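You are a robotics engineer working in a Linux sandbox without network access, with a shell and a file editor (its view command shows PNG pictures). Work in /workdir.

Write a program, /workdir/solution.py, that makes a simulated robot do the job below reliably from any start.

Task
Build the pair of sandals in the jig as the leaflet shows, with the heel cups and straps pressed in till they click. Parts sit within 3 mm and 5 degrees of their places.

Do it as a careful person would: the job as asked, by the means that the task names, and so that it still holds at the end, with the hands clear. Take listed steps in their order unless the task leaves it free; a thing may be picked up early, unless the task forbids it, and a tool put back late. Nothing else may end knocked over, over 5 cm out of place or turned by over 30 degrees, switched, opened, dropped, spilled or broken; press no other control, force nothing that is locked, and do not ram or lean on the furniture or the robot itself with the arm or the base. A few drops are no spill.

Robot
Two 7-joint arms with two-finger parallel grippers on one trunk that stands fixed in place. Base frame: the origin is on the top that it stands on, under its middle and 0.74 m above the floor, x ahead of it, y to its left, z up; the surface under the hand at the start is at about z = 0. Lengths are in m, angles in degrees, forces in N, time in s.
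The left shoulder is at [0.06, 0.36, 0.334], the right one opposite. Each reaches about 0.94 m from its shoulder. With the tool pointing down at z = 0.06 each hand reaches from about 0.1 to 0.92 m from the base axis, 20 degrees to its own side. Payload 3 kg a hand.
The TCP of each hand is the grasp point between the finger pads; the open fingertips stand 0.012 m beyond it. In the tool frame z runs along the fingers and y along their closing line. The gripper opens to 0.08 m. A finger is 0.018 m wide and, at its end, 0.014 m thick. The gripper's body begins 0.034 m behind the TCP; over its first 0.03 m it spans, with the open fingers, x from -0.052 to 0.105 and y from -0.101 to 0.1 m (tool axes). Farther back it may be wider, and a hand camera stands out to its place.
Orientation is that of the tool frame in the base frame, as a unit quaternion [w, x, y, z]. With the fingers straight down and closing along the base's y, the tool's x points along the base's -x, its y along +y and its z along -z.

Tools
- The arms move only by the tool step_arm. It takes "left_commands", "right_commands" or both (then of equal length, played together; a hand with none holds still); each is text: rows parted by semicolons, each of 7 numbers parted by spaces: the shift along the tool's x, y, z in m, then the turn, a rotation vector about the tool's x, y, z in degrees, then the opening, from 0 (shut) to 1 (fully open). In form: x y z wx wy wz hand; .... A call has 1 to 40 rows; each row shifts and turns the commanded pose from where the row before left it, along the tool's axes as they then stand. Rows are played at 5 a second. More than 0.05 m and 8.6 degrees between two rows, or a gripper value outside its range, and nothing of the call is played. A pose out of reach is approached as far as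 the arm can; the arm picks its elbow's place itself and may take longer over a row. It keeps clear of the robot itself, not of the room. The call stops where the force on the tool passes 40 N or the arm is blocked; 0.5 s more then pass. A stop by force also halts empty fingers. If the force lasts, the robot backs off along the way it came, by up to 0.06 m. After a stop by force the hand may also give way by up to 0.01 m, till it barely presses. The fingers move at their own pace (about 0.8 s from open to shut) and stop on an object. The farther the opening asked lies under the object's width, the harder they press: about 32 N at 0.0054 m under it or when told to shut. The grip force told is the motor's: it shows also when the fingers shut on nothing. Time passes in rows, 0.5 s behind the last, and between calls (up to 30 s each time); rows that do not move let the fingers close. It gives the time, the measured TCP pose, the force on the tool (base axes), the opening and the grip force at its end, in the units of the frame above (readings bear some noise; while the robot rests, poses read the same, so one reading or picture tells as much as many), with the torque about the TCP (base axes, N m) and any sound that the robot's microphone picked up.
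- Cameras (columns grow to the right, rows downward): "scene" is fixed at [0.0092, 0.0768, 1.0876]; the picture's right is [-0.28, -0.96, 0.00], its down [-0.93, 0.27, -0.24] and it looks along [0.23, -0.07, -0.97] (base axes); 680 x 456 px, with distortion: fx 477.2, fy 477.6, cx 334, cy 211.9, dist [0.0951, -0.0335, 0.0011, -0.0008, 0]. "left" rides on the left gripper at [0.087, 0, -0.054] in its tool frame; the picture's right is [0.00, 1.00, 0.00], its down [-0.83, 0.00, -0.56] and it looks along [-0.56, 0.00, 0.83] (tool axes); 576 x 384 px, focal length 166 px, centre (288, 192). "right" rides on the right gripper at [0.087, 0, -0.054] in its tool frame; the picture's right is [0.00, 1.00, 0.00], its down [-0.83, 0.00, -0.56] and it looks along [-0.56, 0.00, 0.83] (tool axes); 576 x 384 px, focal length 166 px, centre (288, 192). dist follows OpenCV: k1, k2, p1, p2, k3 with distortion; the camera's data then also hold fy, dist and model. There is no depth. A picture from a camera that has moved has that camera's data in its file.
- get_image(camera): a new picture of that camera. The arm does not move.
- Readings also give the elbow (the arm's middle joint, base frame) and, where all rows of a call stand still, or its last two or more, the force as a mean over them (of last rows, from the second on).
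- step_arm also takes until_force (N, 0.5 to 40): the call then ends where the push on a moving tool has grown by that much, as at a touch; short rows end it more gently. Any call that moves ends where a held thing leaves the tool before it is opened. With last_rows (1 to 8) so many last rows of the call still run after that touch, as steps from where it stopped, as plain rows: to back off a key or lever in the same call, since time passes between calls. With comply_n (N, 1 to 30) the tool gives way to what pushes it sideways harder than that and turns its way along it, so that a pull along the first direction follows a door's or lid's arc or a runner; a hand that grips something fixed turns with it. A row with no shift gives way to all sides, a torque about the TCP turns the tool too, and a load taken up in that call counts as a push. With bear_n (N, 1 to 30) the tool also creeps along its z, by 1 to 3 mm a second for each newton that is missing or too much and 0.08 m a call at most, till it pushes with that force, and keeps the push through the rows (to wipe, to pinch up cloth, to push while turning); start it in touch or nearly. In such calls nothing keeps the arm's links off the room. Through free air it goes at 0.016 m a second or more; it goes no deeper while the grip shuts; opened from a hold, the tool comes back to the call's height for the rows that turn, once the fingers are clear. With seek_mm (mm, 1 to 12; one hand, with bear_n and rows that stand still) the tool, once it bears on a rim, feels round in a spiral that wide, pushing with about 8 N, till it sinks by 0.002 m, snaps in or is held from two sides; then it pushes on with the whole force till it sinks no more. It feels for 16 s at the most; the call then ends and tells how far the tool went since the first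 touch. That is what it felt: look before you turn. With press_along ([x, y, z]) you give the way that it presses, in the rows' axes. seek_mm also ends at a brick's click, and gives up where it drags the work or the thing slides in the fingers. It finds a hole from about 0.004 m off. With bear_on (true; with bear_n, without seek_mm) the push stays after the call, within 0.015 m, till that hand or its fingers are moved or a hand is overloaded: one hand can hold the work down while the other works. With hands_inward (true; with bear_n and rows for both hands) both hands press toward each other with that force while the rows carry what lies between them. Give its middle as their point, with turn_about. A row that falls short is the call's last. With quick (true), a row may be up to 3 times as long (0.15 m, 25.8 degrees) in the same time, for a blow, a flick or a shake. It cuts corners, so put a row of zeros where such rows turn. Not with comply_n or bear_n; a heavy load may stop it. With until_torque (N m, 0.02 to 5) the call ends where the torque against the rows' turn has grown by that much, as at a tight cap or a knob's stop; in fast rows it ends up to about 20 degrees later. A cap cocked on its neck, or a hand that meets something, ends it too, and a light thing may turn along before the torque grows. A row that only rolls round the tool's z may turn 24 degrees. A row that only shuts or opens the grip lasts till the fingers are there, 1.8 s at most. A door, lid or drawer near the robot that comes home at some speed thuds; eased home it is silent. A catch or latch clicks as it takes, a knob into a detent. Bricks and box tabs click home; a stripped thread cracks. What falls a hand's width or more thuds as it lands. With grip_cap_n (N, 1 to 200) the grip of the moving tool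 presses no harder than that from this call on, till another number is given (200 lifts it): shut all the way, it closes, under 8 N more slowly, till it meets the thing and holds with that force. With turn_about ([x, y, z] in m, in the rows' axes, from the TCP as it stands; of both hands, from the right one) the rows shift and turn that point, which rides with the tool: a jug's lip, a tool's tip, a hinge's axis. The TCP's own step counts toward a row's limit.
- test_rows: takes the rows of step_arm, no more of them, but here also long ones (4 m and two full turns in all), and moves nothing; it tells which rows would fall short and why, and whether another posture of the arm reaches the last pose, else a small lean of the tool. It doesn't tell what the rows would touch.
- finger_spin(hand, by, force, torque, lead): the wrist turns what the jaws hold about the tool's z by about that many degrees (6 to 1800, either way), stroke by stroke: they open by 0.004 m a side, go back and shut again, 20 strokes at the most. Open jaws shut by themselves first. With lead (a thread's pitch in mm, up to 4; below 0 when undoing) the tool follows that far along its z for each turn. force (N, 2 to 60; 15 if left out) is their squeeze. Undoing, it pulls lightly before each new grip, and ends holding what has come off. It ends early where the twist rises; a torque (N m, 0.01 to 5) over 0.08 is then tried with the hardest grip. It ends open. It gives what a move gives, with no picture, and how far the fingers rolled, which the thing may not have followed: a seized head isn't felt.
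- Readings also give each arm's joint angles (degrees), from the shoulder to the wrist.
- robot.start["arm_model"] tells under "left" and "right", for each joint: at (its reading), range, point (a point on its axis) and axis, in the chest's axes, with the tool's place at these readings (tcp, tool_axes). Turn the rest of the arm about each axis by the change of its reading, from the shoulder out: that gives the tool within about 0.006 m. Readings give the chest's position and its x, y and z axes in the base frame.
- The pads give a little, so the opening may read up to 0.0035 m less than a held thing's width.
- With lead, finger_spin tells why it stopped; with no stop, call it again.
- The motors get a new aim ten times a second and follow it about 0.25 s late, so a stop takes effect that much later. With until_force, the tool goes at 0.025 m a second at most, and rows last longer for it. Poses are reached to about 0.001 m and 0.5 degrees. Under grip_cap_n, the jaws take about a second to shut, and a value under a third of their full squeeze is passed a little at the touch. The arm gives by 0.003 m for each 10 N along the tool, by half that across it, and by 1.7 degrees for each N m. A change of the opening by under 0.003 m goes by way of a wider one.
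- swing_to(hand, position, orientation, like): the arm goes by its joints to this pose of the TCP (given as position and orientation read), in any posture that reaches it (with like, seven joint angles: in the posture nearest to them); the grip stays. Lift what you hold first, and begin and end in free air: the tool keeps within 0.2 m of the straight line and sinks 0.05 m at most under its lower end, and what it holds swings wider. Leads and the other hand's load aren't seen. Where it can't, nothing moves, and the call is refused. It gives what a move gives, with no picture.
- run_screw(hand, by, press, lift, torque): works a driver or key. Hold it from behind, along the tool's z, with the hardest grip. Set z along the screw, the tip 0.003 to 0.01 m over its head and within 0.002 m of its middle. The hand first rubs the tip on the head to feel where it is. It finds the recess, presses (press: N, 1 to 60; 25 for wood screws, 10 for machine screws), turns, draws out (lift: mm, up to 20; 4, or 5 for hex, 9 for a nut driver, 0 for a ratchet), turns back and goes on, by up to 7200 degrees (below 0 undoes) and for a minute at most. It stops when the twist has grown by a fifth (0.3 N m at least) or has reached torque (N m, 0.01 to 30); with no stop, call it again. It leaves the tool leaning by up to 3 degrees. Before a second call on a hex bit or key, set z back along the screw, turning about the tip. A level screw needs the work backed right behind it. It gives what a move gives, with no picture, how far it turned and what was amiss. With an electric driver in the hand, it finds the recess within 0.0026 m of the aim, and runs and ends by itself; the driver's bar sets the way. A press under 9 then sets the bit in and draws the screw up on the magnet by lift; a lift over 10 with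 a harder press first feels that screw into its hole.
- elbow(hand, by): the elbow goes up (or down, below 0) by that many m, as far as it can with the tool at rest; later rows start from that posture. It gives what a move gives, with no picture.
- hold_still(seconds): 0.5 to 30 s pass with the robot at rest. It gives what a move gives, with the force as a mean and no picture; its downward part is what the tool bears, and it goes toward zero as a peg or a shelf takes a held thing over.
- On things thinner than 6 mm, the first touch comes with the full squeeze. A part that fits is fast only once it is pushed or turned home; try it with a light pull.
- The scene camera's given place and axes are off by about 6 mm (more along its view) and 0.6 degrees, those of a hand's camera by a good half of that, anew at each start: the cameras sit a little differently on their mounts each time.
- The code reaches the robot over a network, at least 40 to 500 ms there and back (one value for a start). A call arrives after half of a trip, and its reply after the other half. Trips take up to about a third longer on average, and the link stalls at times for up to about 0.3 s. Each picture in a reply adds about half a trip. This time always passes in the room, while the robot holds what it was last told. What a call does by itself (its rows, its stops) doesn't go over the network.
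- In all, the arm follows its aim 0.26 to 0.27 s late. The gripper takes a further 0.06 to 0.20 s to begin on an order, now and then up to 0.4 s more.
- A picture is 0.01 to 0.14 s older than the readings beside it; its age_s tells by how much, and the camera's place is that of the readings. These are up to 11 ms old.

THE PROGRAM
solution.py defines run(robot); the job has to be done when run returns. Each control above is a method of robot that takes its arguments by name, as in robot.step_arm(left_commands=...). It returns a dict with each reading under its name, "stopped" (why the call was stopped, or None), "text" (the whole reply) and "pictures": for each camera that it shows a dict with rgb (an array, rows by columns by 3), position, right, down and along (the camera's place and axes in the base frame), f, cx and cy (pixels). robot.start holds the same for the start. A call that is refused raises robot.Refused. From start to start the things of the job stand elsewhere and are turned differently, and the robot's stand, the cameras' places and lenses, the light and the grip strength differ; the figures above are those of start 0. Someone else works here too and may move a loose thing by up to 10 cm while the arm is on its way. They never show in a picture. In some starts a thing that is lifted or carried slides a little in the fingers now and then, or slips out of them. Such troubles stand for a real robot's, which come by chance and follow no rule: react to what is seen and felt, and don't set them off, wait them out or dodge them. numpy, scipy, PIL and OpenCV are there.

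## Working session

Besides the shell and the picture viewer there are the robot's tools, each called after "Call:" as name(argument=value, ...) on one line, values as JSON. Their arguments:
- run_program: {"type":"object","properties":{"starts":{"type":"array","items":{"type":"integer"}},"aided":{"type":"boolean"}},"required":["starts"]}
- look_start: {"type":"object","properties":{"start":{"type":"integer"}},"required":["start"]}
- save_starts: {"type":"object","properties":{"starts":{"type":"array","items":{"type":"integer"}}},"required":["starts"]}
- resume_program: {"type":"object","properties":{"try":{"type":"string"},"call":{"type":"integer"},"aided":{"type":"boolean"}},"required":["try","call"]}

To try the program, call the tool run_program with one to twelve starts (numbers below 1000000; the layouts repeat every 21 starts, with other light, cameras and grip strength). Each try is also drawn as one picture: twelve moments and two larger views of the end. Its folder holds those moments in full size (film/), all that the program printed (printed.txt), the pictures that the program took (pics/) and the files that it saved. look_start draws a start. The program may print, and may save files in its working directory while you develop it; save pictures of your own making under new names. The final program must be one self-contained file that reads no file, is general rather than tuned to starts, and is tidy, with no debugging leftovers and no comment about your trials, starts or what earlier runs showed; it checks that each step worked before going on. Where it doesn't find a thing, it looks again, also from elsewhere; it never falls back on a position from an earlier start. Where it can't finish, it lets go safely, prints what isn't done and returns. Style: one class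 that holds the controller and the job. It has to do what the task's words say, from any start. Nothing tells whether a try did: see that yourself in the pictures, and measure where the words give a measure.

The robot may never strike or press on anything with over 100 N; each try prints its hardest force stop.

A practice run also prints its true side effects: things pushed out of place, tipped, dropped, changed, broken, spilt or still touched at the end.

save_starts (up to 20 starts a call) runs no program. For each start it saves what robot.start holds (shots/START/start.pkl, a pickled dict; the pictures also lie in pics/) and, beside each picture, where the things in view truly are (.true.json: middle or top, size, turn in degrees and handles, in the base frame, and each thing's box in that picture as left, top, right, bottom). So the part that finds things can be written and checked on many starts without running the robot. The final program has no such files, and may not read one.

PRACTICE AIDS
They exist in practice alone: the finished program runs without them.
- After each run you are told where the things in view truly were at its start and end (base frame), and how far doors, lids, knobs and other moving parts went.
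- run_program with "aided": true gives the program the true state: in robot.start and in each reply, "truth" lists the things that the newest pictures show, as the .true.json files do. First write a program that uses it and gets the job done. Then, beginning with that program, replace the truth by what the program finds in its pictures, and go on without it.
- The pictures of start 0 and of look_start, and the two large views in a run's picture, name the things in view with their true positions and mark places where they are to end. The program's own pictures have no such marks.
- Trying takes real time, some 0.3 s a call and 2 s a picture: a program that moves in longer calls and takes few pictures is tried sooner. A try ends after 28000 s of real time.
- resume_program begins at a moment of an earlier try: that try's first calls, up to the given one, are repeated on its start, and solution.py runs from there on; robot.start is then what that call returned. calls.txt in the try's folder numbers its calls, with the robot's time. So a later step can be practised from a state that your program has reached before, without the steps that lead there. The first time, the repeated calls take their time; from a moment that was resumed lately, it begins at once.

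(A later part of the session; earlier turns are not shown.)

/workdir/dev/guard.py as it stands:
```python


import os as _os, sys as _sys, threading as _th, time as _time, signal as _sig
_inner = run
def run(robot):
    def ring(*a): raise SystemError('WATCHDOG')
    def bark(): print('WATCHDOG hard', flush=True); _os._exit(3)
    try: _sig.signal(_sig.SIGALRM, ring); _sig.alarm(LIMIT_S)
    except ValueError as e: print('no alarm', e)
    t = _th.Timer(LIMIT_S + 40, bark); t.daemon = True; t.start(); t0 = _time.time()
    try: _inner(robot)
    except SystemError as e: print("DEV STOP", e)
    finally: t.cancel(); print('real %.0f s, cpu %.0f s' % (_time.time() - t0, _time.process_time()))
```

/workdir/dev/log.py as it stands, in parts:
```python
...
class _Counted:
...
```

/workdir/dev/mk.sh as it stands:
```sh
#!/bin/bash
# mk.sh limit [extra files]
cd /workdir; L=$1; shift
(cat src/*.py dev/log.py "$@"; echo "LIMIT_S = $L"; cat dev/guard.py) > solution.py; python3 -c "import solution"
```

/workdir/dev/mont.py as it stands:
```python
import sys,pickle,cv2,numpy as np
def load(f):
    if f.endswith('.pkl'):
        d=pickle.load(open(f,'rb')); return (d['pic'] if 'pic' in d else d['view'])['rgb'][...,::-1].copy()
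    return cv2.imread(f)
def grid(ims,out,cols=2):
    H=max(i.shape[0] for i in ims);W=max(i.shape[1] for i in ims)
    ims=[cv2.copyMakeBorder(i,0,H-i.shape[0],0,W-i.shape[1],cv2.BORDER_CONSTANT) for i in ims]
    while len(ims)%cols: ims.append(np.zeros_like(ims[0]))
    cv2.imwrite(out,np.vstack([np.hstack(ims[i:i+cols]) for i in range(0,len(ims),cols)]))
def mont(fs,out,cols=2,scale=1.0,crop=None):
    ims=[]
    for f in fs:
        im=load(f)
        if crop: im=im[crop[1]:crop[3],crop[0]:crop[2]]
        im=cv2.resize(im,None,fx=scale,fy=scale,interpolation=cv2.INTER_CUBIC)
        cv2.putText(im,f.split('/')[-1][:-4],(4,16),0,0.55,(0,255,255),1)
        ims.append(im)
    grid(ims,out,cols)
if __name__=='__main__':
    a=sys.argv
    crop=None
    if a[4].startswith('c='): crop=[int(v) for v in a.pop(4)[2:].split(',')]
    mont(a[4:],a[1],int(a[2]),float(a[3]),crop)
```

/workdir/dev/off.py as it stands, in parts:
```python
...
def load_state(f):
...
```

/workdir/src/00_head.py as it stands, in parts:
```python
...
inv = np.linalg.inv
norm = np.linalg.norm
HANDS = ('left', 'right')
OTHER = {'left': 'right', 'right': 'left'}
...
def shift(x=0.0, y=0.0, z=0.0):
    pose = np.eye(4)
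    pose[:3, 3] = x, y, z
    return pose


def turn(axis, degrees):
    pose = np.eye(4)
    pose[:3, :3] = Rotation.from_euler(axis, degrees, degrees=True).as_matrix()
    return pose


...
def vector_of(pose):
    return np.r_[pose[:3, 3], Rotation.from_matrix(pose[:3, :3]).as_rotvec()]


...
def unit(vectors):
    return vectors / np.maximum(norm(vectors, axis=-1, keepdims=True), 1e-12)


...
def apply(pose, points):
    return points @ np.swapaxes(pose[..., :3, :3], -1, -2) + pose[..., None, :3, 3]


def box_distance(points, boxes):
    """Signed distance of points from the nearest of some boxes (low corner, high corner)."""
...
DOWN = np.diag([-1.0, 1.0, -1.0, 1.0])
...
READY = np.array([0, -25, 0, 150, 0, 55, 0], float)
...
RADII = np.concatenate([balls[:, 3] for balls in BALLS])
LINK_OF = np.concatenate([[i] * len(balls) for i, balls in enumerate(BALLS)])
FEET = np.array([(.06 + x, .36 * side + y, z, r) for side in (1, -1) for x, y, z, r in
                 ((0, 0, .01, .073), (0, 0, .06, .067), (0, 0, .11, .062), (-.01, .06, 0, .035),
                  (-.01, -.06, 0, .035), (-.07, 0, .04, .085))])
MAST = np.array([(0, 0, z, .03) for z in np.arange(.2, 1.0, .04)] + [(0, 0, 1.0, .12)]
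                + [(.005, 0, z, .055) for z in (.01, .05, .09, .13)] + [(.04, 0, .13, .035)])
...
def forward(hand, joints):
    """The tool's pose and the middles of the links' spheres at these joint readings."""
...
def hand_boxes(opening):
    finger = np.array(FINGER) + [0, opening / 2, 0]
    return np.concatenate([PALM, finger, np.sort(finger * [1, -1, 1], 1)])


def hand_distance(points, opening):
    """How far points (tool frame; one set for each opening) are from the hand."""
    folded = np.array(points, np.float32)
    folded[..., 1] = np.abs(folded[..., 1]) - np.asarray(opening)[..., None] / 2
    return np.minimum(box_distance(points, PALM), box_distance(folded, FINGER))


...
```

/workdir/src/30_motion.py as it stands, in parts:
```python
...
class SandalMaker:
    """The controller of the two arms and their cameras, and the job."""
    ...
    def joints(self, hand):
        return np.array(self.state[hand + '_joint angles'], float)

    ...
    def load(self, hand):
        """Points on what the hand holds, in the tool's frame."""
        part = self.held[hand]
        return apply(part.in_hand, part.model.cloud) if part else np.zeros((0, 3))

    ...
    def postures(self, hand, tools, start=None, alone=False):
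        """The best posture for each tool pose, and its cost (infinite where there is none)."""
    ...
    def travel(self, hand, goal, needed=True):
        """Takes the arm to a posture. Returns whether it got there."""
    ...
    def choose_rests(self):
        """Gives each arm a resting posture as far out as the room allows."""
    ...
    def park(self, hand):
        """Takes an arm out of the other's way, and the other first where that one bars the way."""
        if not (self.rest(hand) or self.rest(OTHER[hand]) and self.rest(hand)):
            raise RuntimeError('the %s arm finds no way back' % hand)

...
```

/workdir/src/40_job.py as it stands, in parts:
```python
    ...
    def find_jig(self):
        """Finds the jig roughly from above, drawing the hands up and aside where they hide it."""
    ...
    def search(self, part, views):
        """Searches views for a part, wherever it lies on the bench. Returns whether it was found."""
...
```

```bash
cd /workdir; export OMP_NUM_THREADS=1 OPENBLAS_NUM_THREADS=1; cat > /tmp/t3.py <<'E'
exec(open('dev/off.py').read())
import re
def parts_gap(s,h,q,qo):
    t,m=forward(h,q); o=forward(OTHER[h],qo)[1]
    feet=FEET[:6] if h=='right' else FEET[6:]; own=FEET[6:] if h=='right' else FEET[:6]
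    hd=lambda b,r: (hand_distance(apply(inv(t),b),np.array(.08))-r)
    a=hd(feet[:,:3],feet[:,3]); b=hd(o,RADII); c=hd(own[:,:3],own[:,3])
    D=norm(m[:,None]-o,axis=-1)-RADII[:,None]-RADII; i,j=np.unravel_index(D.argmin(),D.shape)
    F=norm(m[:,None]-feet[:,:3],axis=-1)-RADII[:,None]-feet[:,3]
    G=(norm(m[:,None]-own[:,:3],axis=-1)-RADII[:,None]-own[:,3])[LINK_OF>=3]
    O=(norm(m[:,None]-m,axis=-1)-RADII[:,None]-RADII)[LINK_OF>=4][:,LINK_OF<=1]
    hm=hd(m[LINK_OF<=1],RADII[LINK_OF<=1])
    M_=(norm(m[:,None]-MAST[:,:3],axis=-1)-RADII[:,None]-MAST[:,3])
    return 'tcp %s hand-ofoot %.0f hand-olink %.0f(%d) link-olink %.0f(%d,%d) link-ofoot %.0f | hand-foot %.0f hand-link %.0f link-foot %.0f link-link %.0f mast %.0f'%(t[:3,3].round(3),a.min()*1e3,b.min()*1e3,LINK_OF[b.argmin()],D.min()*1e3,LINK_OF[i],LINK_OF[j],F.min()*1e3,c.min()*1e3,hm.min()*1e3,G.min()*1e3,O.min()*1e3,M_.min()*1e3)
if __name__=='__main__':
  for r in (6,9,13,19):
    s=load_state(sorted(glob.glob('runs/026_start%d/state_*.pkl'%r))[-1]); s.choose_rests(); print(r,s.rests)
    L=open('runs/026_start%d/printed.txt'%r).read().split('\n'); seen=set(); h='right'
    for l in L:
        m=re.search('pick plan (\w+)',l)
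        if m: h=m.group(1)
        m=re.search(r'refused c(\d+).*\[(.*)\]',l)
        if m and m.group(2) not in seen:
            seen.add(m.group(2)); q=np.array(m.group(2).split(),float)
            print(m.group(1),h,q.astype(int),parts_gap(s,h,q,s.rests[OTHER[h]]))
E
python3 /tmp/t3.py
```

```text
6 {'left': array([-15., -25.,   0., 150.,   0.,  55.,   0.]), 'right': array([-15., -25.,   0., 150.,   0.,  55.,   0.])}
302 right [ 47  43  31 110 -17  24 -44] tcp [0.18 0.28 0.07] hand-ofoot 40 hand-olink 50(0) link-olink 52(4,1) link-ofoot 94 | hand-foot 467 hand-link 475 link-foot 369 link-link 200 mast 103
307 right [ 41  47  37 109 -29  26 -36] tcp [0.18 0.28 0.06] hand-ofoot 39 hand-olink 52(0) link-olink 58(5,1) link-ofoot 90 | hand-foot 464 hand-link 470 link-foot 359 link-link 201 mast 111
348 right [  37   49   35  112  -75    6 -148] tcp [0.18 0.28 0.07] hand-ofoot 25 hand-olink 35(0) link-olink 83(6,0) link-ofoot 91 | hand-foot 471 hand-link 472 link-foot 336 link-link 197 mast 91
351 right [  45   45   27  113  -62    0 -156] tcp [0.18 0.29 0.07] hand-ofoot 18 hand-olink 31(0) link-olink 77(6,0) link-ofoot 88 | hand-foot 480 hand-link 483 link-foot 343 link-link 196 mast 84
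354 right [  48   43   24  115  -54   -2 -163] tcp [0.18 0.29 0.08] hand-ofoot 22 hand-olink 32(0) link-olink 78(5,1) link-ofoot 92 | hand-foot 477 hand-link 483 link-foot 344 link-link 193 mast 77
359 right [  51   43   22  117  -44   -4 -171] tcp [0.17 0.28 0.07] hand-ofoot 24 hand-olink 25(0) link-olink 81(6,0) link-ofoot 89 | hand-foot 470 hand-link 484 link-foot 344 link-link 190 mast 60
364 right [ 54  40  24 110  -6  23 -53] tcp [0.19 0.29 0.07] hand-ofoot 43 hand-olink 51(0) link-olink 35(4,1) link-ofoot 99 | hand-foot 471 hand-link 477 link-foot 375 link-link 200 mast 91
9 {'left': array([-15., -25.,   0., 150.,   0.,  55.,   0.]), 'right': array([-15., -25.,   0., 150.,   0.,  55.,   0.])}
408 right [ 39  55  43  98 -30  41 -76] tcp [0.18 0.3  0.06] hand-ofoot 30 hand-olink 45(0) link-olink 37(4,1) link-ofoot 79 | hand-foot 481 hand-link 475 link-foot 338 link-link 215 mast 142
413 right [ 32  67  56  92 -47  55 -83] tcp [0.17 0.3  0.04] hand-ofoot 26 hand-olink 45(0) link-olink 41(4,1) link-ofoot 67 | hand-foot 477 hand-link 472 link-foot 306 link-link 221 mast 160
418 right [ 29  65  56  96 -49  49 -67] tcp [0.19 0.3  0.06] hand-ofoot 39 hand-olink 53(0) link-olink 59(4,1) link-ofoot 86 | hand-foot 482 hand-link 472 link-foot 312 link-link 217 mast 159
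423 right [ 24  85  74  90 -70  69 -75] tcp [0.17 0.3  0.05] hand-ofoot 24 hand-olink 41(0) link-olink 54(4,1) link-ofoot 65 | hand-foot 479 hand-link 466 link-foot 256 link-link 223 mast 168
428 right [ 21  83  73  94 -72  64 -59] tcp [0.18 0.3  0.05] hand-ofoot 34 hand-olink 49(0) link-olink 67(5,1) link-ofoot 82 | hand-foot 481 hand-link 465 link-foot 262 link-link 219 mast 164
433 right [ 34  64  53  92 -42  53 -85] tcp [0.18 0.3  0.05] hand-ofoot 27 hand-olink 42(0) link-olink 34(4,1) link-ofoot 71 | hand-foot 482 hand-link 474 link-foot 314 link-link 221 mast 159
441 left [  32    5  -22  173 -148   -2  -50] tcp [0.18 0.3  0.05] hand-ofoot 476 hand-olink 464(1) link-olink 471(2,2) link-ofoot 515 | hand-foot 26 hand-link 39 link-foot 54 link-link 36 mast 203
444 left [  24    6  -14  173 -148   -1  -51] tcp [0.18 0.3  0.05] hand-ofoot 475 hand-olink 465(1) link-olink 474(2,2) link-ofoot 514 | hand-foot 23 hand-link 39 link-foot 50 link-link 35 mast 201
13 {'left': array([-15., -25.,   0., 150.,   0.,  55.,   0.]), 'right': array([  0., -25.,   0., 150.,   0.,  55.,   0.])}
426 left [-43 -30 102 159 -49  -2 -67] tcp [0.3  0.03 0.1 ] hand-ofoot 275 hand-olink 252(1) link-olink 243(5,1) link-ofoot 297 | hand-foot 220 hand-link 195 link-foot 165 link-link 71 mast 36
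503 right [ -40   21  106  148  -20   86 -135] tcp [ 0.18 -0.12  0.19] hand-ofoot 302 hand-olink 235(1) link-olink 191(5,1) link-ofoot 315 | hand-foot 200 hand-link 138 link-foot 297 link-link 131 mast 68
601 right [ 29  84  77  80 -68  82  77] tcp [0.2  0.31 0.08] hand-ofoot 11 hand-olink 23(0) link-olink 25(4,1) link-ofoot 88 | hand-foot 514 hand-link 468 link-foot 261 link-link 231 mast 189
19 {'left': array([-15., -25.,   0., 150.,   0.,  55.,   0.]), 'right': array([-15., -25.,   0., 150.,   0.,  55.,   0.])}
310 right [ 24  -9  -3 158 -87  -9  69] tcp [ 0.39 -0.1   0.21] hand-ofoot 426 hand-olink 347(1) link-olink 409(6,1) link-ofoot 512 | hand-foot 247 hand-link 231 link-foot 211 link-link 91 mast 211
525 left [34 56 44 95 -3 69 53] tcp [ 0.16 -0.22  0.07] hand-ofoot 21 hand-olink 36(0) link-olink 64(4,1) link-ofoot 121 | hand-foot 427 hand-link 443 link-foot 336 link-link 218 mast 179
531 left [ 26  65  55  95 -16  72  61] tcp [ 0.15 -0.21  0.07] hand-ofoot 19 hand-olink 36(0) link-olink 78(4,1) link-ofoot 116 | hand-foot 418 hand-link 437 link-foot 312 link-link 218 mast 212
536 left [ 21  71  63  96 -25  73  68] tcp [ 0.15 -0.21  0.08] hand-ofoot 13 hand-olink 25(0) link-olink 82(4,1) link-ofoot 113 | hand-foot 420 hand-link 430 link-foot 296 link-link 217 mast 210
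541 left [ 17  85  73  93 -41  81  76] tcp [ 0.15 -0.21  0.07] hand-ofoot 12 hand-olink 30(0) link-olink 99(4,1) link-ofoot 109 | hand-foot 420 hand-link 429 link-foot 255 link-link 220 mast 209
546 left [45 50 31 95 10 71 45] tcp [ 0.15 -0.21  0.07] hand-ofoot 15 hand-olink 33(0) link-olink 46(4,1) link-ofoot 113 | hand-foot 420 hand-link 439 link-foot 351 link-link 218 mast 129/tmp/t3.py:20: SyntaxWarning: invalid escape sequence '\w'
  m=re.search('pick plan (\w+)',l)
```

```bash
cd /workdir; cat > dev/x3.py <<'E'


def run(robot):
    s = SandalMaker(_Counted(robot)); s.find_jig(); s.choose_rests()
    for h in HANDS: s.park(h)
    rng = np.random.default_rng(0)
    h = 'right'
    t = shift(.27, .12, .16) @ DOWN
    q, c = s.postures(h, t); s.travel(h, q[0])
    for k in range(6):
        R = turn('z', rng.uniform(-90, 90)) @ DOWN
        a = shift(.3, .18, .05) @ R; b = shift(.12, .3, .05) @ R
        way = [s.aim[h]] + [shift(*(a[:3, 3] + (b - a)[:3, 3] * i / 38)) @ R for i in range(39)]
        steps = [vector_of(inv(x) @ y) for x, y in zip(way, way[1:])]
        text = ';'.join(' '.join('%.5f' % v for v in (*st[:3], *np.degrees(st[3:]), 1)) for st in steps)
        t0 = _tm.time(); r = robot.test_rows(right_commands=text); print(_tm.time() - t0, {k: v for k, v in r.items() if k != 'pictures'})
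E
dev/mk.sh 400 dev/x3.py
```

```text
(no output)
```

Call:
run_program(starts=[6], aided=true)

```text
start 6: the program ran to its end; ended at 24 s after 12 calls; force stops 0; side effects: none; picture: runs/027_start6/film.png
truly, at the start (base frame, m): left sandal outsole middle [0.412, 0.365, 0.02], turned 0.0 degrees; left sandal midsole middle [0.412, 0.17, 0.022], turned 0.0 degrees; left sandal footbed middle [0.412, 0.268, 0.02], turned 0.0 degrees; heel cushion middle [0.252, 0.145, 0.021], turned -90.0 degrees; right sandal outsole middle [0.412, -0.385, 0.02], turned 0.0 degrees; right sandal midsole middle [0.412, -0.19, 0.022], turned 0.0 degrees; right sandal footbed middle [0.412, -0.288, 0.02], turned 0.0 degrees; heel cushion middle [0.252, -0.165, 0.021], turned -90.0 degrees; heel cup middle [0.186, 0.309, 0.025], turned -50.0 degrees; instep strap middle [0.202, 0.019, 0.03], turned 178.0 degrees; toe strap middle [0.185, 0.146, 0.024], turned -131.0 degrees; heel cup middle [0.182, -0.176, 0.025], turned -149.0 degrees; instep strap middle [0.325, -0.489, 0.01], turned 105.0 degrees; sandal leaflet middle [0.637, -0.01, 0.133], turned -90.0 degrees; sandal jig middle [0.367, -0.01, 0.03], turned -90.0 degrees; sandal board middle [0.367, -0.01, 0.015], turned -90.0 degrees
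truly, at the end (base frame, m): left sandal outsole middle [0.412, 0.365, 0.02], turned 0.0 degrees; left sandal midsole middle [0.412, 0.17, 0.022], turned 0.0 degrees; left sandal footbed middle [0.412, 0.268, 0.02], turned 0.0 degrees; heel cushion middle [0.252, 0.145, 0.021], turned -90.0 degrees; right sandal outsole middle [0.412, -0.385, 0.02], turned 0.0 degrees; right sandal midsole middle [0.412, -0.19, 0.022], turned 0.0 degrees; right sandal footbed middle [0.412, -0.288, 0.02], turned 0.0 degrees; heel cushion middle [0.252, -0.165, 0.021], turned -90.0 degrees; heel cup middle [0.186, 0.309, 0.025], turned -50.0 degrees; instep strap middle [0.202, 0.019, 0.03], turned 178.0 degrees; toe strap middle [0.185, 0.146, 0.024], turned -131.0 degrees; heel cup middle [0.182, -0.176, 0.025], turned -149.0 degrees; instep strap middle [0.325, -0.489, 0.01], turned 105.0 degrees; sandal board middle [0.367, -0.01, 0.015], turned -90.0 degrees; sandal jig middle [0.367, -0.01, 0.03], turned -90.0 degrees; sandal leaflet middle [0.637, -0.01, 0.133], turned -90.0 degrees
33, 34, 35, 36, 37, 38, 39 (row 20: the arm would meet the robot's body; short by 0.008 m and 0.0 degrees; no clear posture reaches the last pose from here)", 'truth': [{'name': 'left sandal outsole', 'centre': [0.412, 0.365, 0.02], 'size': [0.185, 0.079, 0.006], 'yaw': 0.0, 'tilt': 0, 'foot_top_z': [0.017, 0.023]}, {'name': 'left sandal midsole', 'centre': [0.412, 0.17, 0.022], 'size': [0.185, 0.079, 0.009], 'yaw': 0.0, 'tilt': 0, 'foot_top_z': [0.017, 0.026]}, {'name': 'left sandal footbed', 'centre': [0.412, 0.268, 0.02], 'size': [0.185, 0.079, 0.005], 'yaw': 0.0, 'tilt': 0, 'foot_top_z': [0.017, 0.022]}, {'name': 'heel cushion', 'centre': [0.252, 0.145, 0.021], 'size': [0.026, 0.026, 0.008], 'yaw':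 -90.0, 'tilt': 0, 'foot_top_z': [0.017, 0.026]}, {'name': 'right sandal outsole', 'centre': [0.412, -0.385, 0.02], 'size': [0.185, 0.079, 0.006], 'yaw': 0.0, 'tilt': 0, 'foot_top_z': [0.017, 0.023]}, {'name': 'right sandal midsole', 'centre': [0.412, -0.19, 0.022], 'size': [0.185, 0.079, 0.009], 'yaw': 0.0, 'tilt': 0, 'foot_top_z': [0.017, 0.026]}, {'name': 'right sandal footbed', 'centre': [0.412, -0.288, 0.02], 'size': [0.185, 0.079, 0.005], 'yaw': 0.0, 'tilt': 0, 'foot_top_z': [0.017, 0.022]}, {'name': 'heel cushion', 'centre': [0.252, -0.165, 0.021], 'size': [0.026, 0.026, 0.008], 'yaw': -90.0, 'tilt': 0, 'foot_top_z': [0.017, 0.026]}, {'name': 'heel cup', 'centre': [0.186, 0.309, 0.025], 'size': [0.04, 0.045, 0.05], 'yaw': -50.0, 'tilt': 0, 'foot_top_z': [0.0, 0.05]}, {'name': 'instep strap', 'centre': [0.202, 0.019, 0.03], 'size': [0.02, 0.06, 0.06], 'yaw': 178.0, 'tilt': 1, 'foot_top_z': [0.0, 0.06]}, {'name': 'toe strap', 'centre': [0.185, 0.146, 0.024], 'size': [0.02, 0.07, 0.046], 'yaw': -131.0, 'tilt': 176, 'foot_top_z': [-0.002, 0.049]}, {'name': 'heel cup', 'centre': [0.182, -0.176, 0.025], 'size': [0.04, 0.045, 0.05], 'yaw': -149.0, 'tilt': 0, 'foot_top_z': [0.0, 0.05]}, {'name': 'instep strap', 'centre': [0.325, -0.489, 0.01], 'size': [0.02, 0.06, 0.06], 'yaw': 105.0, 'tilt': 90, 'foot_top_z': [0.0, 0.02]}, {'name': 'sandal board', 'centre': [0.367, -0.01, 0.015], 'size': [0.86, 0.31, 0.029], 'yaw': -90.0, 'tilt': 0, 'foot_top_z': [0.0, 0.029]}, {'name': 'sandal jig', 'centre': [0.367, -0.01, 0.03], 'size': [0.21, 0.24, 0.041], 'yaw': -90.0, 'tilt': 0, 'foot_top_z': [0.009, 0.05]}, {'name': 'sandal leaflet', 'centre': [0.637, -0.01, 0.133], 'size': [0.42, 0.193, 0.265], 'yaw': -90.0, 'tilt': 0, 'foot_top_z': [0.0, 0.265]}]}
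real 23 s, cpu 9 s
```

```bash
cd /workdir; sed "s/'truth': .*//" runs/027_start6/printed.txt | cut -c1-700
```

```text
   13 c3  jig 0.8173 [ 0.3671 -0.0146  0.0005  0.     -0.      0.0023]
0.6399168968200684 {'stopped': None, 'text': "right hand would fall short: row 20, 21, 22, 23, 24, 25, 26, 27, 28, 29, 30, 31, 32, 33, 34, 35, 36, 37, 38, 39 (row 20: the arm would meet the robot's body; short by 0.005 m and 0.0 degrees; no clear posture reaches the last pose from here)", 'right hand would fall short': "row 20, 21, 22, 23, 24, 25, 26, 27, 28, 29, 30, 31, 32, 33, 34, 35, 36, 37, 38, 39 (row 20: the arm would meet the robot's body; short by 0.005 m and 0.0 degrees; no clear posture reaches the last pose from here)", 
0.7654664516448975 {'stopped': None, 'text': "right hand would fall short: row 17, 18, 19, 20, 21, 22, 23, 24, 25, 26, 27, 28, 29, 30, 31, 32, 33, 34, 35, 36, 37, 38, 39 (row 17: the arm would meet the robot's body; short by 0.005 m and 0.0 degrees; no clear posture reaches the last pose from here)", 'right hand would fall short': "row 17, 18, 19, 20, 21, 22, 23, 24, 25, 26, 27, 28, 29, 30, 31, 32, 33, 34, 35, 36, 37, 38, 39 (row 17: the arm would meet the robot's body; short by 0.005 m and 0.0 degrees; no clear posture reaches the last pose from here)", 
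0.9088134765625 {'stopped': None, 'text': "right hand would fall short: row 9, 10, 11, 12, 13, 14, 15, 16, 17, 18, 19, 20, 21, 22, 23, 24, 25, 26, 27, 28, 29, 30, 31, 32, 33, 34, 35, 36, 37, 38, 39 (row 9: the arm would meet the robot's body; short by 0.005 m and 0.0 degrees; no clear posture reaches the last pose from here)", 'right hand would fall short': "row 9, 10, 11, 12, 13, 14, 15, 16, 17, 18, 19, 20, 21, 22, 23, 24, 25, 26, 27, 28, 29, 30, 31, 32, 33, 34, 35, 36, 37, 38, 39 (row 9: the arm would meet the robot's body; short by 0.005 m and 0.0 degrees; no clear posture reaches the last pose from here)", 
0.8006296157836914 {'stopped': None, 'text': "right hand would fall short: row 4, 5, 6, 7, 8, 9, 10, 11, 12, 13, 14, 15, 16, 17, 18, 19, 20, 21, 22, 23, 24, 25, 26, 27, 28, 29, 30, 31, 32, 33, 34, 35, 36, 37, 38, 39 (row 4: the arm would meet the robot's body; short by 0.009 m and 0.0 degrees; no clear posture reaches the last pose from here)", 'right hand would fall short': "row 4, 5, 6, 7, 8, 9, 10, 11, 12, 13, 14, 15, 16, 17, 18, 19, 20, 21, 22, 23, 24, 25, 26, 27, 28, 29, 30, 31, 32, 33, 34, 35, 36, 37, 38, 39 (row 4: the arm would meet the robot's body; short by 0.009 m and 0.0 degrees; no clear posture reaches the last pose from here)", 
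0.8864765167236328 {'stopped': None, 'text': "right hand would fall short: row 18, 19, 20, 21, 22, 23, 24, 25, 26, 27, 28, 29, 30, 31, 32, 33, 34, 35, 36, 37, 38, 39 (row 18: the arm would meet the robot's body; short by 0.005 m and 0.0 degrees; no clear posture reaches the last pose from here)", 'right hand would fall short': "row 18, 19, 20, 21, 22, 23, 24, 25, 26, 27, 28, 29, 30, 31, 32, 33, 34, 35, 36, 37, 38, 39 (row 18: the arm would meet the robot's body; short by 0.005 m and 0.0 degrees; no clear posture reaches the last pose from here)", 
0.7331304550170898 {'stopped': None, 'text': "right hand would fall short: row 20, 21, 22, 23, 24, 25, 26, 27, 28, 29, 30, 31, 32, 33, 34, 35, 36, 37, 38, 39 (row 20: the arm would meet the robot's body; short by 0.008 m and 0.0 degrees; no clear posture reaches the last pose from here)", 'right hand would fall short': "row 20, 21, 22, 23, 24, 25, 26, 27, 28, 29, 30, 31, 32, 33, 34, 35, 36, 37, 38, 39 (row 20: the arm would meet the robot's body; short by 0.008 m and 0.0 degrees; no clear posture reaches the last pose from here)", 
real 23 s, cpu 9 s
```

```bash
cd /workdir; cat > dev/x3.py <<'E'


def run(robot):
    import re
    s = SandalMaker(_Counted(robot)); s.find_jig(); s.choose_rests()
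    for h in HANDS: s.park(h)
    rng = np.random.default_rng(int(abs(s.jig[1, 3]) * 1e5)); log = []
    for h, foot, t, n in (('right', .36, shift(.3, .15, .16) @ DOWN, 170), ('right', -.36, shift(.33, -.3, .16) @ DOWN, 110)):
        q, c = s.postures(h, t); s.travel(h, q[0]); done = 0
        for k in range(4000):
            if done >= n: break
            R = turn('z', rng.uniform(0, 360)); R = R @ turn('y', rng.uniform(0, 60) if k % 3 else 0) @ inv(R) @ turn('z', rng.uniform(-150, 150)) @ DOWN
            ang = np.radians(rng.uniform(-90, 40) if foot > 0 else rng.uniform(-90, 90)); d = np.array([np.cos(ang), np.sin(ang), 0])
            line = np.array([shift(*(np.array([.06, foot, 0]) + d * r)) @ R for r in np.arange(.34, .06, -.003)]); line[:, 2, 3] = rng.uniform(.015, .09) if k % 5 else rng.uniform(.1, .2)
            balls = np.vstack([FEET, np.c_[forward('left' if foot > 0 else 'right', READY)[1], RADII][:3]])
            g = (hand_distance(apply(inv(line), balls[:, :3]), np.full(len(line), .04)) - balls[:, 3]).min(1)
            first = np.flatnonzero(g < .085)[0]; line = line[first:first + 36]
            ends = s.postures(h, line[[0, 18]], s.joints(h), True)[1]
            if not np.isfinite(ends).all() or ends.max() > 110: continue
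            way = [s.aim[h], shift(z=.08) @ line[0]] + list(line)
            steps = [vector_of(inv(x) @ y) for x, y in zip(way, way[1:])]
            op = rng.choice([.25, 1])
            text = ';'.join(' '.join('%.5f' % v for v in (*st[:3], *np.degrees(st[3:]), op)) for st in steps)
            try: r = robot.test_rows(right_commands=text)['text']
            except robot.Refused as e: print(e); continue
            log.append((foot, np.array(way), op, r)); done += 1
            _pk.dump(log, open('tests.pkl', 'wb'))
    print(len(log))
E
dev/mk.sh 900 dev/x3.py
```

```text
(no output)
```

Call:
run_program(starts=[6,0,4], aided=true)

```text
start 6: the program ran to its end; ended at 120 s after 288 calls; force stops 0; side effects: none; picture: runs/028_start6/film.png
truly, at the start (base frame, m): left sandal outsole middle [0.412, 0.365, 0.02], turned 0.0 degrees; left sandal midsole middle [0.412, 0.17, 0.022], turned 0.0 degrees; left sandal footbed middle [0.412, 0.268, 0.02], turned 0.0 degrees; heel cushion middle [0.252, 0.145, 0.021], turned -90.0 degrees; right sandal outsole middle [0.412, -0.385, 0.02], turned 0.0 degrees; right sandal midsole middle [0.412, -0.19, 0.022], turned 0.0 degrees; right sandal footbed middle [0.412, -0.288, 0.02], turned 0.0 degrees; heel cushion middle [0.252, -0.165, 0.021], turned -90.0 degrees; heel cup middle [0.186, 0.309, 0.025], turned -50.0 degrees; instep strap middle [0.202, 0.019, 0.03], turned 178.0 degrees; toe strap middle [0.185, 0.146, 0.024], turned -131.0 degrees; heel cup middle [0.182, -0.176, 0.025], turned -149.0 degrees; instep strap middle [0.325, -0.489, 0.01], turned 105.0 degrees; sandal leaflet middle [0.637, -0.01, 0.133], turned -90.0 degrees; sandal jig middle [0.367, -0.01, 0.03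], turned -90.0 degrees; sandal board middle [0.367, -0.01, 0.015], turned -90.0 degrees
truly, at the end (base frame, m): left sandal outsole middle [0.412, 0.365, 0.02], turned 0.0 degrees; left sandal midsole middle [0.412, 0.17, 0.022], turned 0.0 degrees; left sandal footbed middle [0.412, 0.268, 0.02], turned 0.0 degrees; heel cushion middle [0.252, 0.145, 0.021], turned -90.0 degrees; right sandal outsole middle [0.412, -0.385, 0.02], turned 0.0 degrees; right sandal midsole middle [0.412, -0.19, 0.022], turned 0.0 degrees; right sandal footbed middle [0.412, -0.288, 0.02], turned 0.0 degrees; heel cushion middle [0.252, -0.165, 0.021], turned -90.0 degrees; heel cup middle [0.186, 0.309, 0.025], turned -50.0 degrees; instep strap middle [0.202, 0.019, 0.03], turned 178.0 degrees; toe strap middle [0.185, 0.146, 0.024], turned -131.0 degrees; heel cup middle [0.182, -0.176, 0.025], turned -149.0 degrees; instep strap middle [0.325, -0.489, 0.01], turned 105.0 degrees; toe strap middle [0.166, -0.437, 0.023], turned 57.0 degrees; sandal jig middle [0.367, -0.01, 0.03], turned -90.0 degrees; sandal board middle [0.367, -0.01, 0.015], turned -90.0 degrees
   13 c3  jig 0.8206 [ 0.3671 -0.0146  0.0005  0.     -0.      0.0024]
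280
real 249 s, cpu 27 s

start 0: the program ran to its end; ended at 88 s after 288 calls; force stops 0; side effects: none; picture: runs/028_start0/film.png
truly, at the start (base frame, m): left sandal outsole middle [0.412, 0.265, 0.02], turned 0.0 degrees; left sandal midsole middle [0.412, 0.07, 0.022], turned 0.0 degrees; left sandal footbed middle [0.412, 0.168, 0.02], turned 0.0 degrees; heel cushion middle [0.252, 0.045, 0.021], turned -90.0 degrees; right sandal outsole middle [0.412, -0.486, 0.02], turned 0.0 degrees; right sandal midsole middle [0.412, -0.291, 0.022], turned 0.0 degrees; right sandal footbed middle [0.412, -0.388, 0.02], turned 0.0 degrees; heel cushion middle [0.252, -0.265, 0.021], turned -90.0 degrees; heel cup middle [0.185, 0.177, 0.025], turned -174.0 degrees; instep strap middle [0.166, 0.259, 0.01], turned -131.0 degrees; toe strap middle [0.436, 0.333, 0.023], turned 83.0 degrees; heel cup middle [0.193, -0.343, 0.027], turned 108.0 degrees; instep strap middle [0.193, -0.195, 0.015], turned 0.0 degrees; toe strap middle [0.383, -0.574, 0.023], turned 6.0 degrees; sandal leaflet middle [0.642, -0.105, 0.133], turned -91.0 degrees; sandal jig middle [0.367, -0.11, 0.03], turned -90.0 degrees
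truly, at the end (base frame, m): left sandal outsole middle [0.412, 0.265, 0.02], turned 0.0 degrees; left sandal midsole middle [0.412, 0.07, 0.022], turned 0.0 degrees; left sandal footbed middle [0.412, 0.168, 0.02], turned 0.0 degrees; heel cushion middle [0.252, 0.045, 0.021], turned -90.0 degrees; right sandal outsole middle [0.412, -0.486, 0.02], turned 0.0 degrees; right sandal midsole middle [0.412, -0.291, 0.022], turned 0.0 degrees; right sandal footbed middle [0.412, -0.388, 0.02], turned 0.0 degrees; heel cushion middle [0.252, -0.265, 0.021], turned -90.0 degrees; heel cup middle [0.185, 0.177, 0.025], turned -174.0 degrees; instep strap middle [0.166, 0.259, 0.01], turned -131.0 degrees; toe strap middle [0.436, 0.333, 0.023], turned 83.0 degrees; heel cup middle [0.193, -0.343, 0.027], turned 108.0 degrees; instep strap middle [0.193, -0.195, 0.015], turned 0.0 degrees; toe strap middle [0.383, -0.574, 0.023], turned 6.0 degrees; sandal jig middle [0.367, -0.11, 0.03], turned -90.0 degrees; sandal board middle [0.367, -0.11, 0.015], turned -90.0 degrees
   13 c3  jig 0.792 [ 0.3643 -0.1281  0.0007 -0.0001 -0.0001 -0.0086]
280
real 239 s, cpu 26 s

start 4: the program ran to its end; ended at 113 s after 288 calls; force stops 0; side effects: none; picture: runs/028_start4/film.png
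truly, at the start (base frame, m): left sandal outsole middle [0.412, 0.465, 0.02], turned 0.0 degrees; left sandal midsole middle [0.412, 0.27, 0.022], turned 0.0 degrees; left sandal footbed middle [0.412, 0.368, 0.02], turned 0.0 degrees; heel cushion middle [0.252, 0.245, 0.021], turned -90.0 degrees; right sandal outsole middle [0.412, -0.285, 0.02], turned 0.0 degrees; right sandal midsole middle [0.412, -0.09, 0.022], turned 0.0 degrees; right sandal footbed middle [0.412, -0.188, 0.02], turned 0.0 degrees; heel cushion middle [0.252, -0.065, 0.021], turned -90.0 degrees; heel cup middle [0.157, 0.452, 0.025], turned 48.0 degrees; instep strap middle [0.389, 0.545, 0.03], turned -133.0 degrees; toe strap middle [0.185, 0.204, 0.015], turned -11.0 degrees; heel cup middle [0.377, -0.368, 0.025], turned -151.0 degrees; instep strap middle [0.183, -0.209, 0.03], turned 83.0 degrees; toe strap middle [0.172, -0.286, 0.023], turned -32.0 degrees
truly, at the end (base frame, m): left sandal outsole middle [0.412, 0.465, 0.02], turned 0.0 degrees; left sandal midsole middle [0.412, 0.27, 0.022], turned 0.0 degrees; left sandal footbed middle [0.412, 0.368, 0.02], turned 0.0 degrees; heel cushion middle [0.252, 0.245, 0.021], turned -90.0 degrees; right sandal outsole middle [0.412, -0.285, 0.02], turned 0.0 degrees; right sandal midsole middle [0.412, -0.09, 0.022], turned 0.0 degrees; right sandal footbed middle [0.412, -0.188, 0.02], turned 0.0 degrees; heel cushion middle [0.252, -0.065, 0.021], turned -90.0 degrees; heel cup middle [0.157, 0.452, 0.025], turned 48.0 degrees; instep strap middle [0.389, 0.545, 0.03], turned -133.0 degrees; toe strap middle [0.185, 0.204, 0.015], turned -11.0 degrees; heel cup middle [0.377, -0.368, 0.025], turned -151.0 degrees; instep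 strap middle [0.183, -0.209, 0.03], turned 83.0 degrees; toe strap middle [0.172, -0.286, 0.023], turned -32.0 degrees; sandal jig middle [0.367, 0.09, 0.03], turned -90.0 degrees; sandal board middle [0.367, 0.09, 0.015], turned -90.0 degrees
   13 c3  jig 0.8073 [ 0.3814  0.0997  0.001  -0.     -0.0002 -0.0014]
280
real 249 s, cpu 28 s
```

```bash
cd /workdir; export OMP_NUM_THREADS=1 OPENBLAS_NUM_THREADS=1; cat > /tmp/t4.py <<'E'
exec(open('dev/off.py').read())
import re,collections
D=[]; why=collections.Counter()
for f in glob.glob('runs/028_*/tests.pkl'):
    for foot,way,op,r in pickle.load(open(f,'rb')):
        m=re.search(r'\(row (\d+): (.*?); short by ([\d.]+) m and ([\d.]+)',r)
        why[(foot,m.group(2) if m else r[:50], 'early' if m and int(m.group(1))<4 else '')]+=1
        if m and int(m.group(1))>=4:
            k=int(m.group(1)); t=way[k].copy(); t[:3,3]+=unit(way[k-1][:3,3]-t[:3,3])*float(m.group(3))
            D.append((foot,t,op,m.group(2),float(m.group(3)),float(m.group(4)),'no clear' in r))
for k,v in why.items(): print(k,v)
pickle.dump(D,open('/tmp/D.pkl','wb'))
for foot in (.36,-.36):
    d=[x for x in D if x[0]==foot and 'body' in x[3]]
    T=np.array([x[1] for x in d]); 
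    balls=np.vstack([FEET,np.c_[forward('left' if foot>0 else 'right',READY)[1],RADII][:3]])
    g=(hand_distance(apply(inv(T),balls[:,:3]),np.array([x[2]*.08 for x in d]))-balls[:,3]).min(1)
    print(foot,len(d),np.percentile(g*1e3,[0,5,10,25,50,75,90,95,100]), np.percentile([x[4] for x in d],[0,50,90,100])*1e3,np.percentile([x[5] for x in d],[0,50,90,100]))
E
python3 /tmp/t4.py
```

```text
(0.36, "the arm would meet the robot's body", '') 298
(0.36, 'the arm would meet the other arm', 'early') 89
(0.36, 'the arm would meet the other arm', '') 58
(0.36, "the arm would meet the robot's body", 'early') 55
(0.36, 'joint 7 at its end (1 is at the shoulder)', 'early') 9
(-0.36, "the arm would meet the robot's body", 'early') 197
(-0.36, "the arm would meet the robot's body", '') 89
(-0.36, 'joint 2, 4 at its end (1 is at the shoulder)', 'early') 19
(-0.36, 'joint 4 at its end (1 is at the shoulder)', '') 6
(-0.36, 'joint 4 at its end (1 is at the shoulder)', 'early') 18
(-0.36, 'joint 2, 4 at its end (1 is at the shoulder)', '') 1
(0.36, 'joint 1, 7 at its end (1 is at the shoulder)', 'early') 1
0.36 298 [-7.11 18.59 21.29 26.74 32.58 38.4  41.22 42.77 60.56] [3. 4. 6. 6.] [0. 0. 0. 0.]
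-0.36 89 [-5.69 11.6  18.92 23.81 29.5  34.98 37.18 42.06 50.47] [3. 5. 6. 6.] [0. 0. 0. 0.]
```

```bash
cd /workdir; export OMP_NUM_THREADS=1 OPENBLAS_NUM_THREADS=1; cat > /tmp/t5.py <<'E'
exec(open('dev/off.py').read())
D=pickle.load(open('/tmp/D.pkl','rb'))
d=[x for x in D if 'body' in x[3] or 'other' in x[3]]
rows=[]
for foot,t,op,why,*_ in d:
    balls=np.vstack([FEET[:6] if foot>0 else FEET[6:],np.c_[forward('left' if foot>0 else 'right',READY)[1],RADII][:5]])
    B=hand_boxes(op*.08); loc=apply(inv(t),balls[:,:3])
    G=np.array([box_distance(loc,[b])-balls[:,3] for b in B]); i,j=np.unravel_index(G.argmin(),G.shape)
    pl=np.clip(loc[j],B[i][0],B[i][1]); pw=apply(t,pl[None])[0]-[.06,foot,0]
    rows.append((G.min()*1e3,i,j,*pl*1e3,np.degrees(np.arctan2(pw[1],pw[0])),pw[2]*1e3,np.hypot(*pw[:2])*1e3,op,foot,'other' in why))
R=np.array(rows)
import matplotlib; matplotlib.use('Agg'); import matplotlib.pyplot as P
f,a=P.subplots(2,3,figsize=(15,9))
def sc(ax,x,y,c,t,**k): f.colorbar(ax.scatter(x,y,c=c,s=14,**k),ax=ax); ax.set_title(t); ax.grid()
b=R[:,11]==0
sc(a[0,0],R[b,8],R[b,7],R[b,1],'r,z by box',cmap='tab10')
sc(a[0,1],R[b,6],R[b,0],R[b,7],'angle,gap by z',cmap='jet')
sc(a[0,2],R[b,7],R[b,0],R[b,1],'z,gap by box',cmap='tab10')
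sc(a[1,0],R[b,3],abs(R[b,4]),R[b,0],'hand xy by gap',cmap='jet',vmin=15,vmax=45)
sc(a[1,1],abs(R[b,4]),R[b,5],R[b,0],'hand yz by gap',cmap='jet',vmin=15,vmax=45)
sc(a[1,2],R[~b,7],R[~b,0],R[~b,1],'other arm: z,gap',cmap='tab10')
P.tight_layout(); P.savefig('v/a.png',dpi=80)
E
python3 /tmp/t5.py
```

```text
Traceback (most recent call last):
  File "/tmp/t5.py", line 12, in <module>
    import matplotlib; matplotlib.use('Agg'); import matplotlib.pyplot as P
    ^^^^^^^^^^^^^^^^^
ModuleNotFoundError: No module named 'matplotlib'
```

View /workdir/v/a.png

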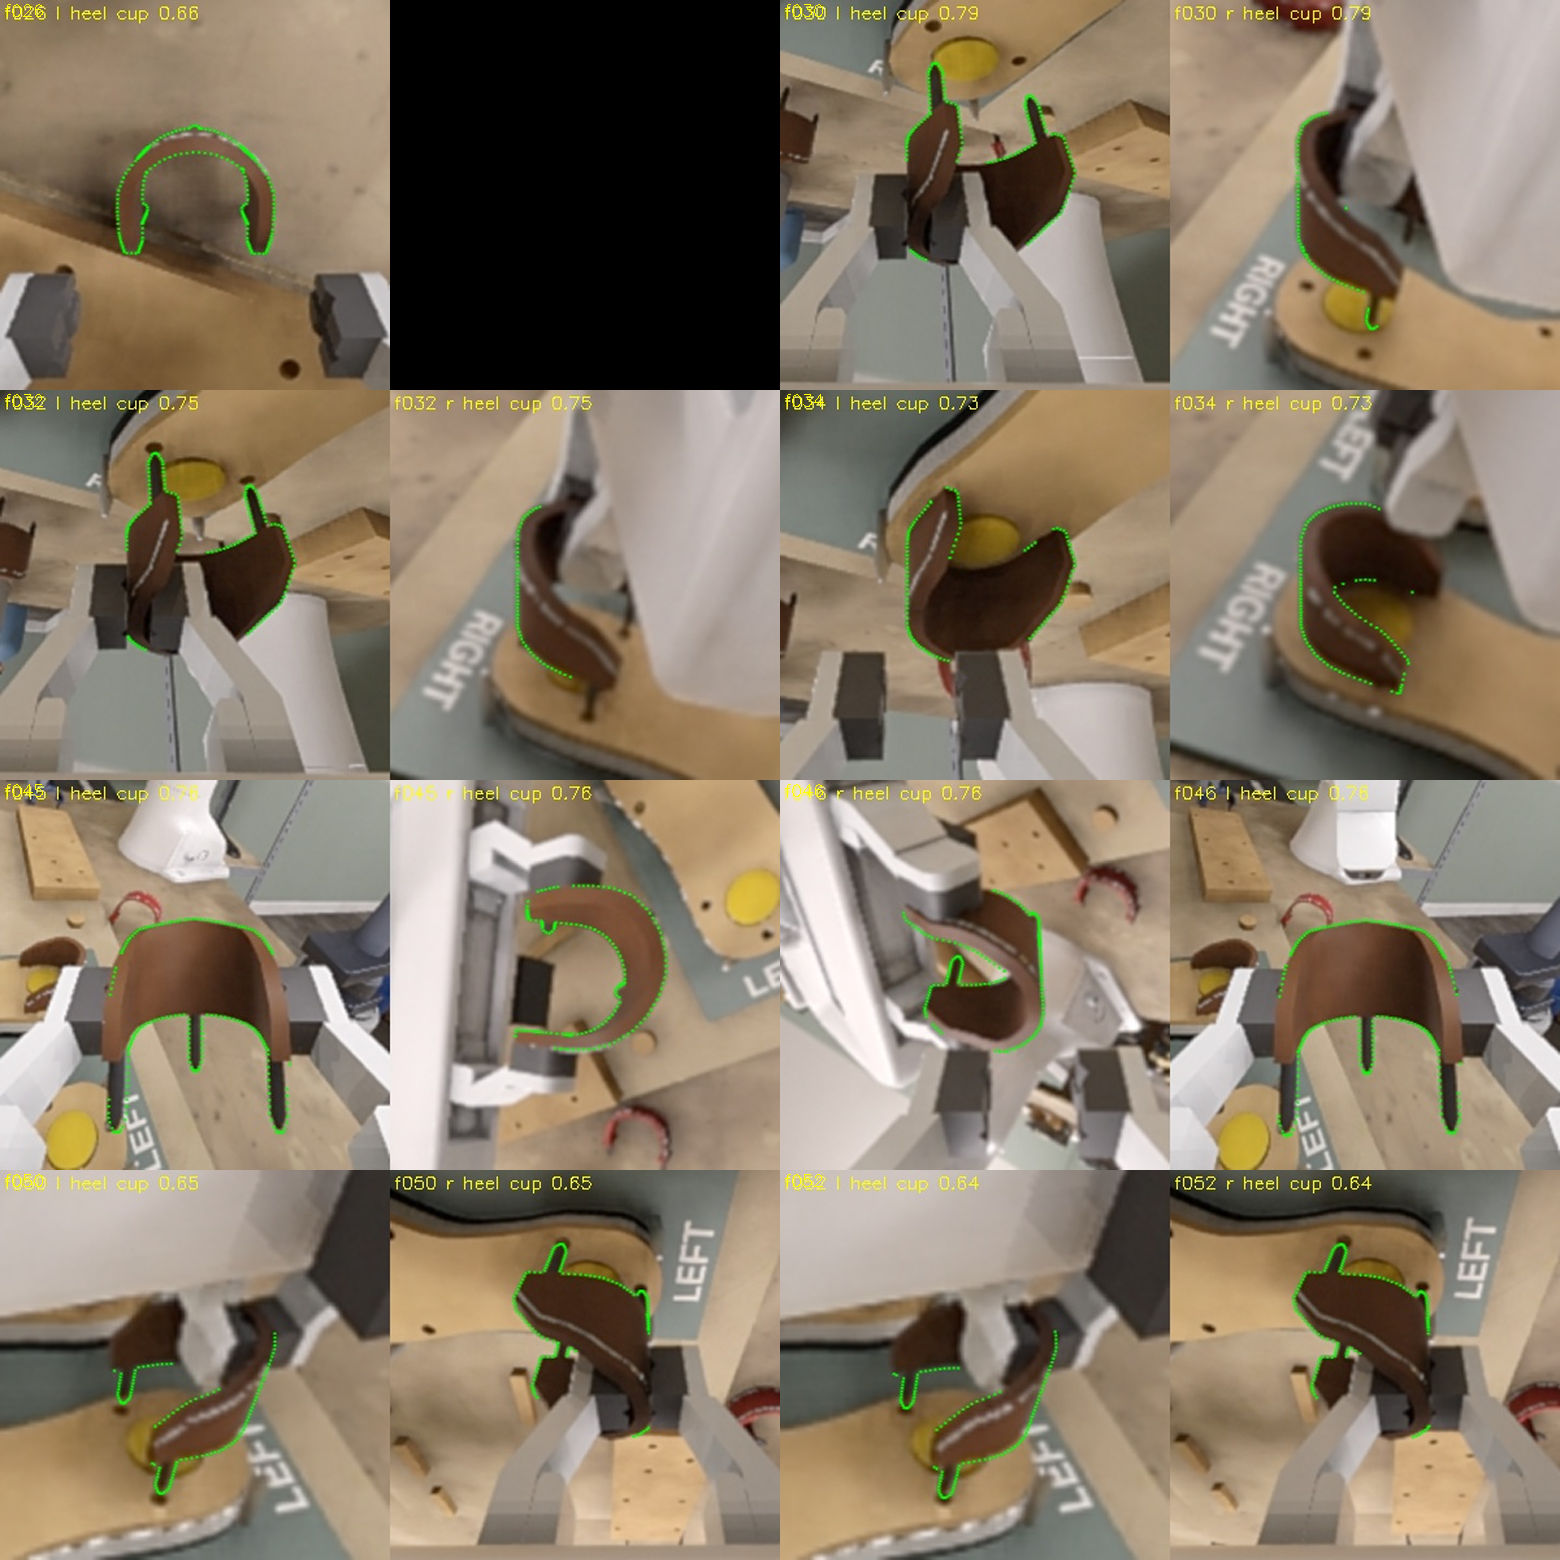

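```bash
cd /workdir; export OMP_NUM_THREADS=1 OPENBLAS_NUM_THREADS=1; cat > dev/plot.py <<'E'
import cv2, numpy as np
def sc(x,y,c,t,lo=None,hi=None,W=430,H=340):
    im=np.full((H,W,3),255,np.uint8); x,y,c=map(np.asarray,(x,y,c)); lo=c.min() if lo is None else lo; hi=c.max() if hi is None else hi
    X=lambda v:int(40+(W-50)*(v-x.min())/(np.ptp(x)+1e-9)); Y=lambda v:int(H-22-(H-45)*(v-y.min())/(np.ptp(y)+1e-9))
    for v in np.linspace(x.min(),x.max(),6): cv2.line(im,(X(v),20),(X(v),H-20),(220,)*3); cv2.putText(im,'%.0f'%v,(X(v)-14,H-6),0,.38,(0,0,0))
    for v in np.linspace(y.min(),y.max(),6): cv2.line(im,(38,Y(v)),(W,Y(v)),(220,)*3); cv2.putText(im,'%.0f'%v,(2,Y(v)+4),0,.38,(0,0,0))
    col=cv2.applyColorMap(np.uint8(np.clip((c-lo)/(hi-lo+1e-9),0,1)*255)[:,None],cv2.COLORMAP_JET)[:,0]
    for a,b,k in zip(x,y,col): cv2.circle(im,(X(a),Y(b)),2,tuple(int(v) for v in k),-1)
    cv2.putText(im,'%s [%.0f blue..%.0f red]'%(t,lo,hi),(40,14),0,.42,(0,0,0)); return im
E
python3 - <<'E'
s=open('/tmp/t5.py').read().split('import matplotlib')[0]
s+='''from plot import sc
b=R[:,11]==0
ims=[sc(R[b,8],R[b,7],R[b,1],'r,z by box'),sc(R[b,6],R[b,0],R[b,7],'angle,gap by z'),sc(R[b,7],R[b,0],R[b,1],'z,gap by box'),
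sc(R[b,3],abs(R[b,4]),R[b,0],'hand xy by gap',15,45),sc(abs(R[b,4]),R[b,5],R[b,0],'hand yz by gap',15,45),sc(R[~b,7],R[~b,0],R[~b,1],'other arm: z,gap')]
cv2.imwrite('v/a.png',np.vstack([np.hstack(ims[:3]),np.hstack(ims[3:])]))
'''
open('/tmp/t5.py','w').write(s)
E
python3 /tmp/t5.py
```

```text
(no output)
```

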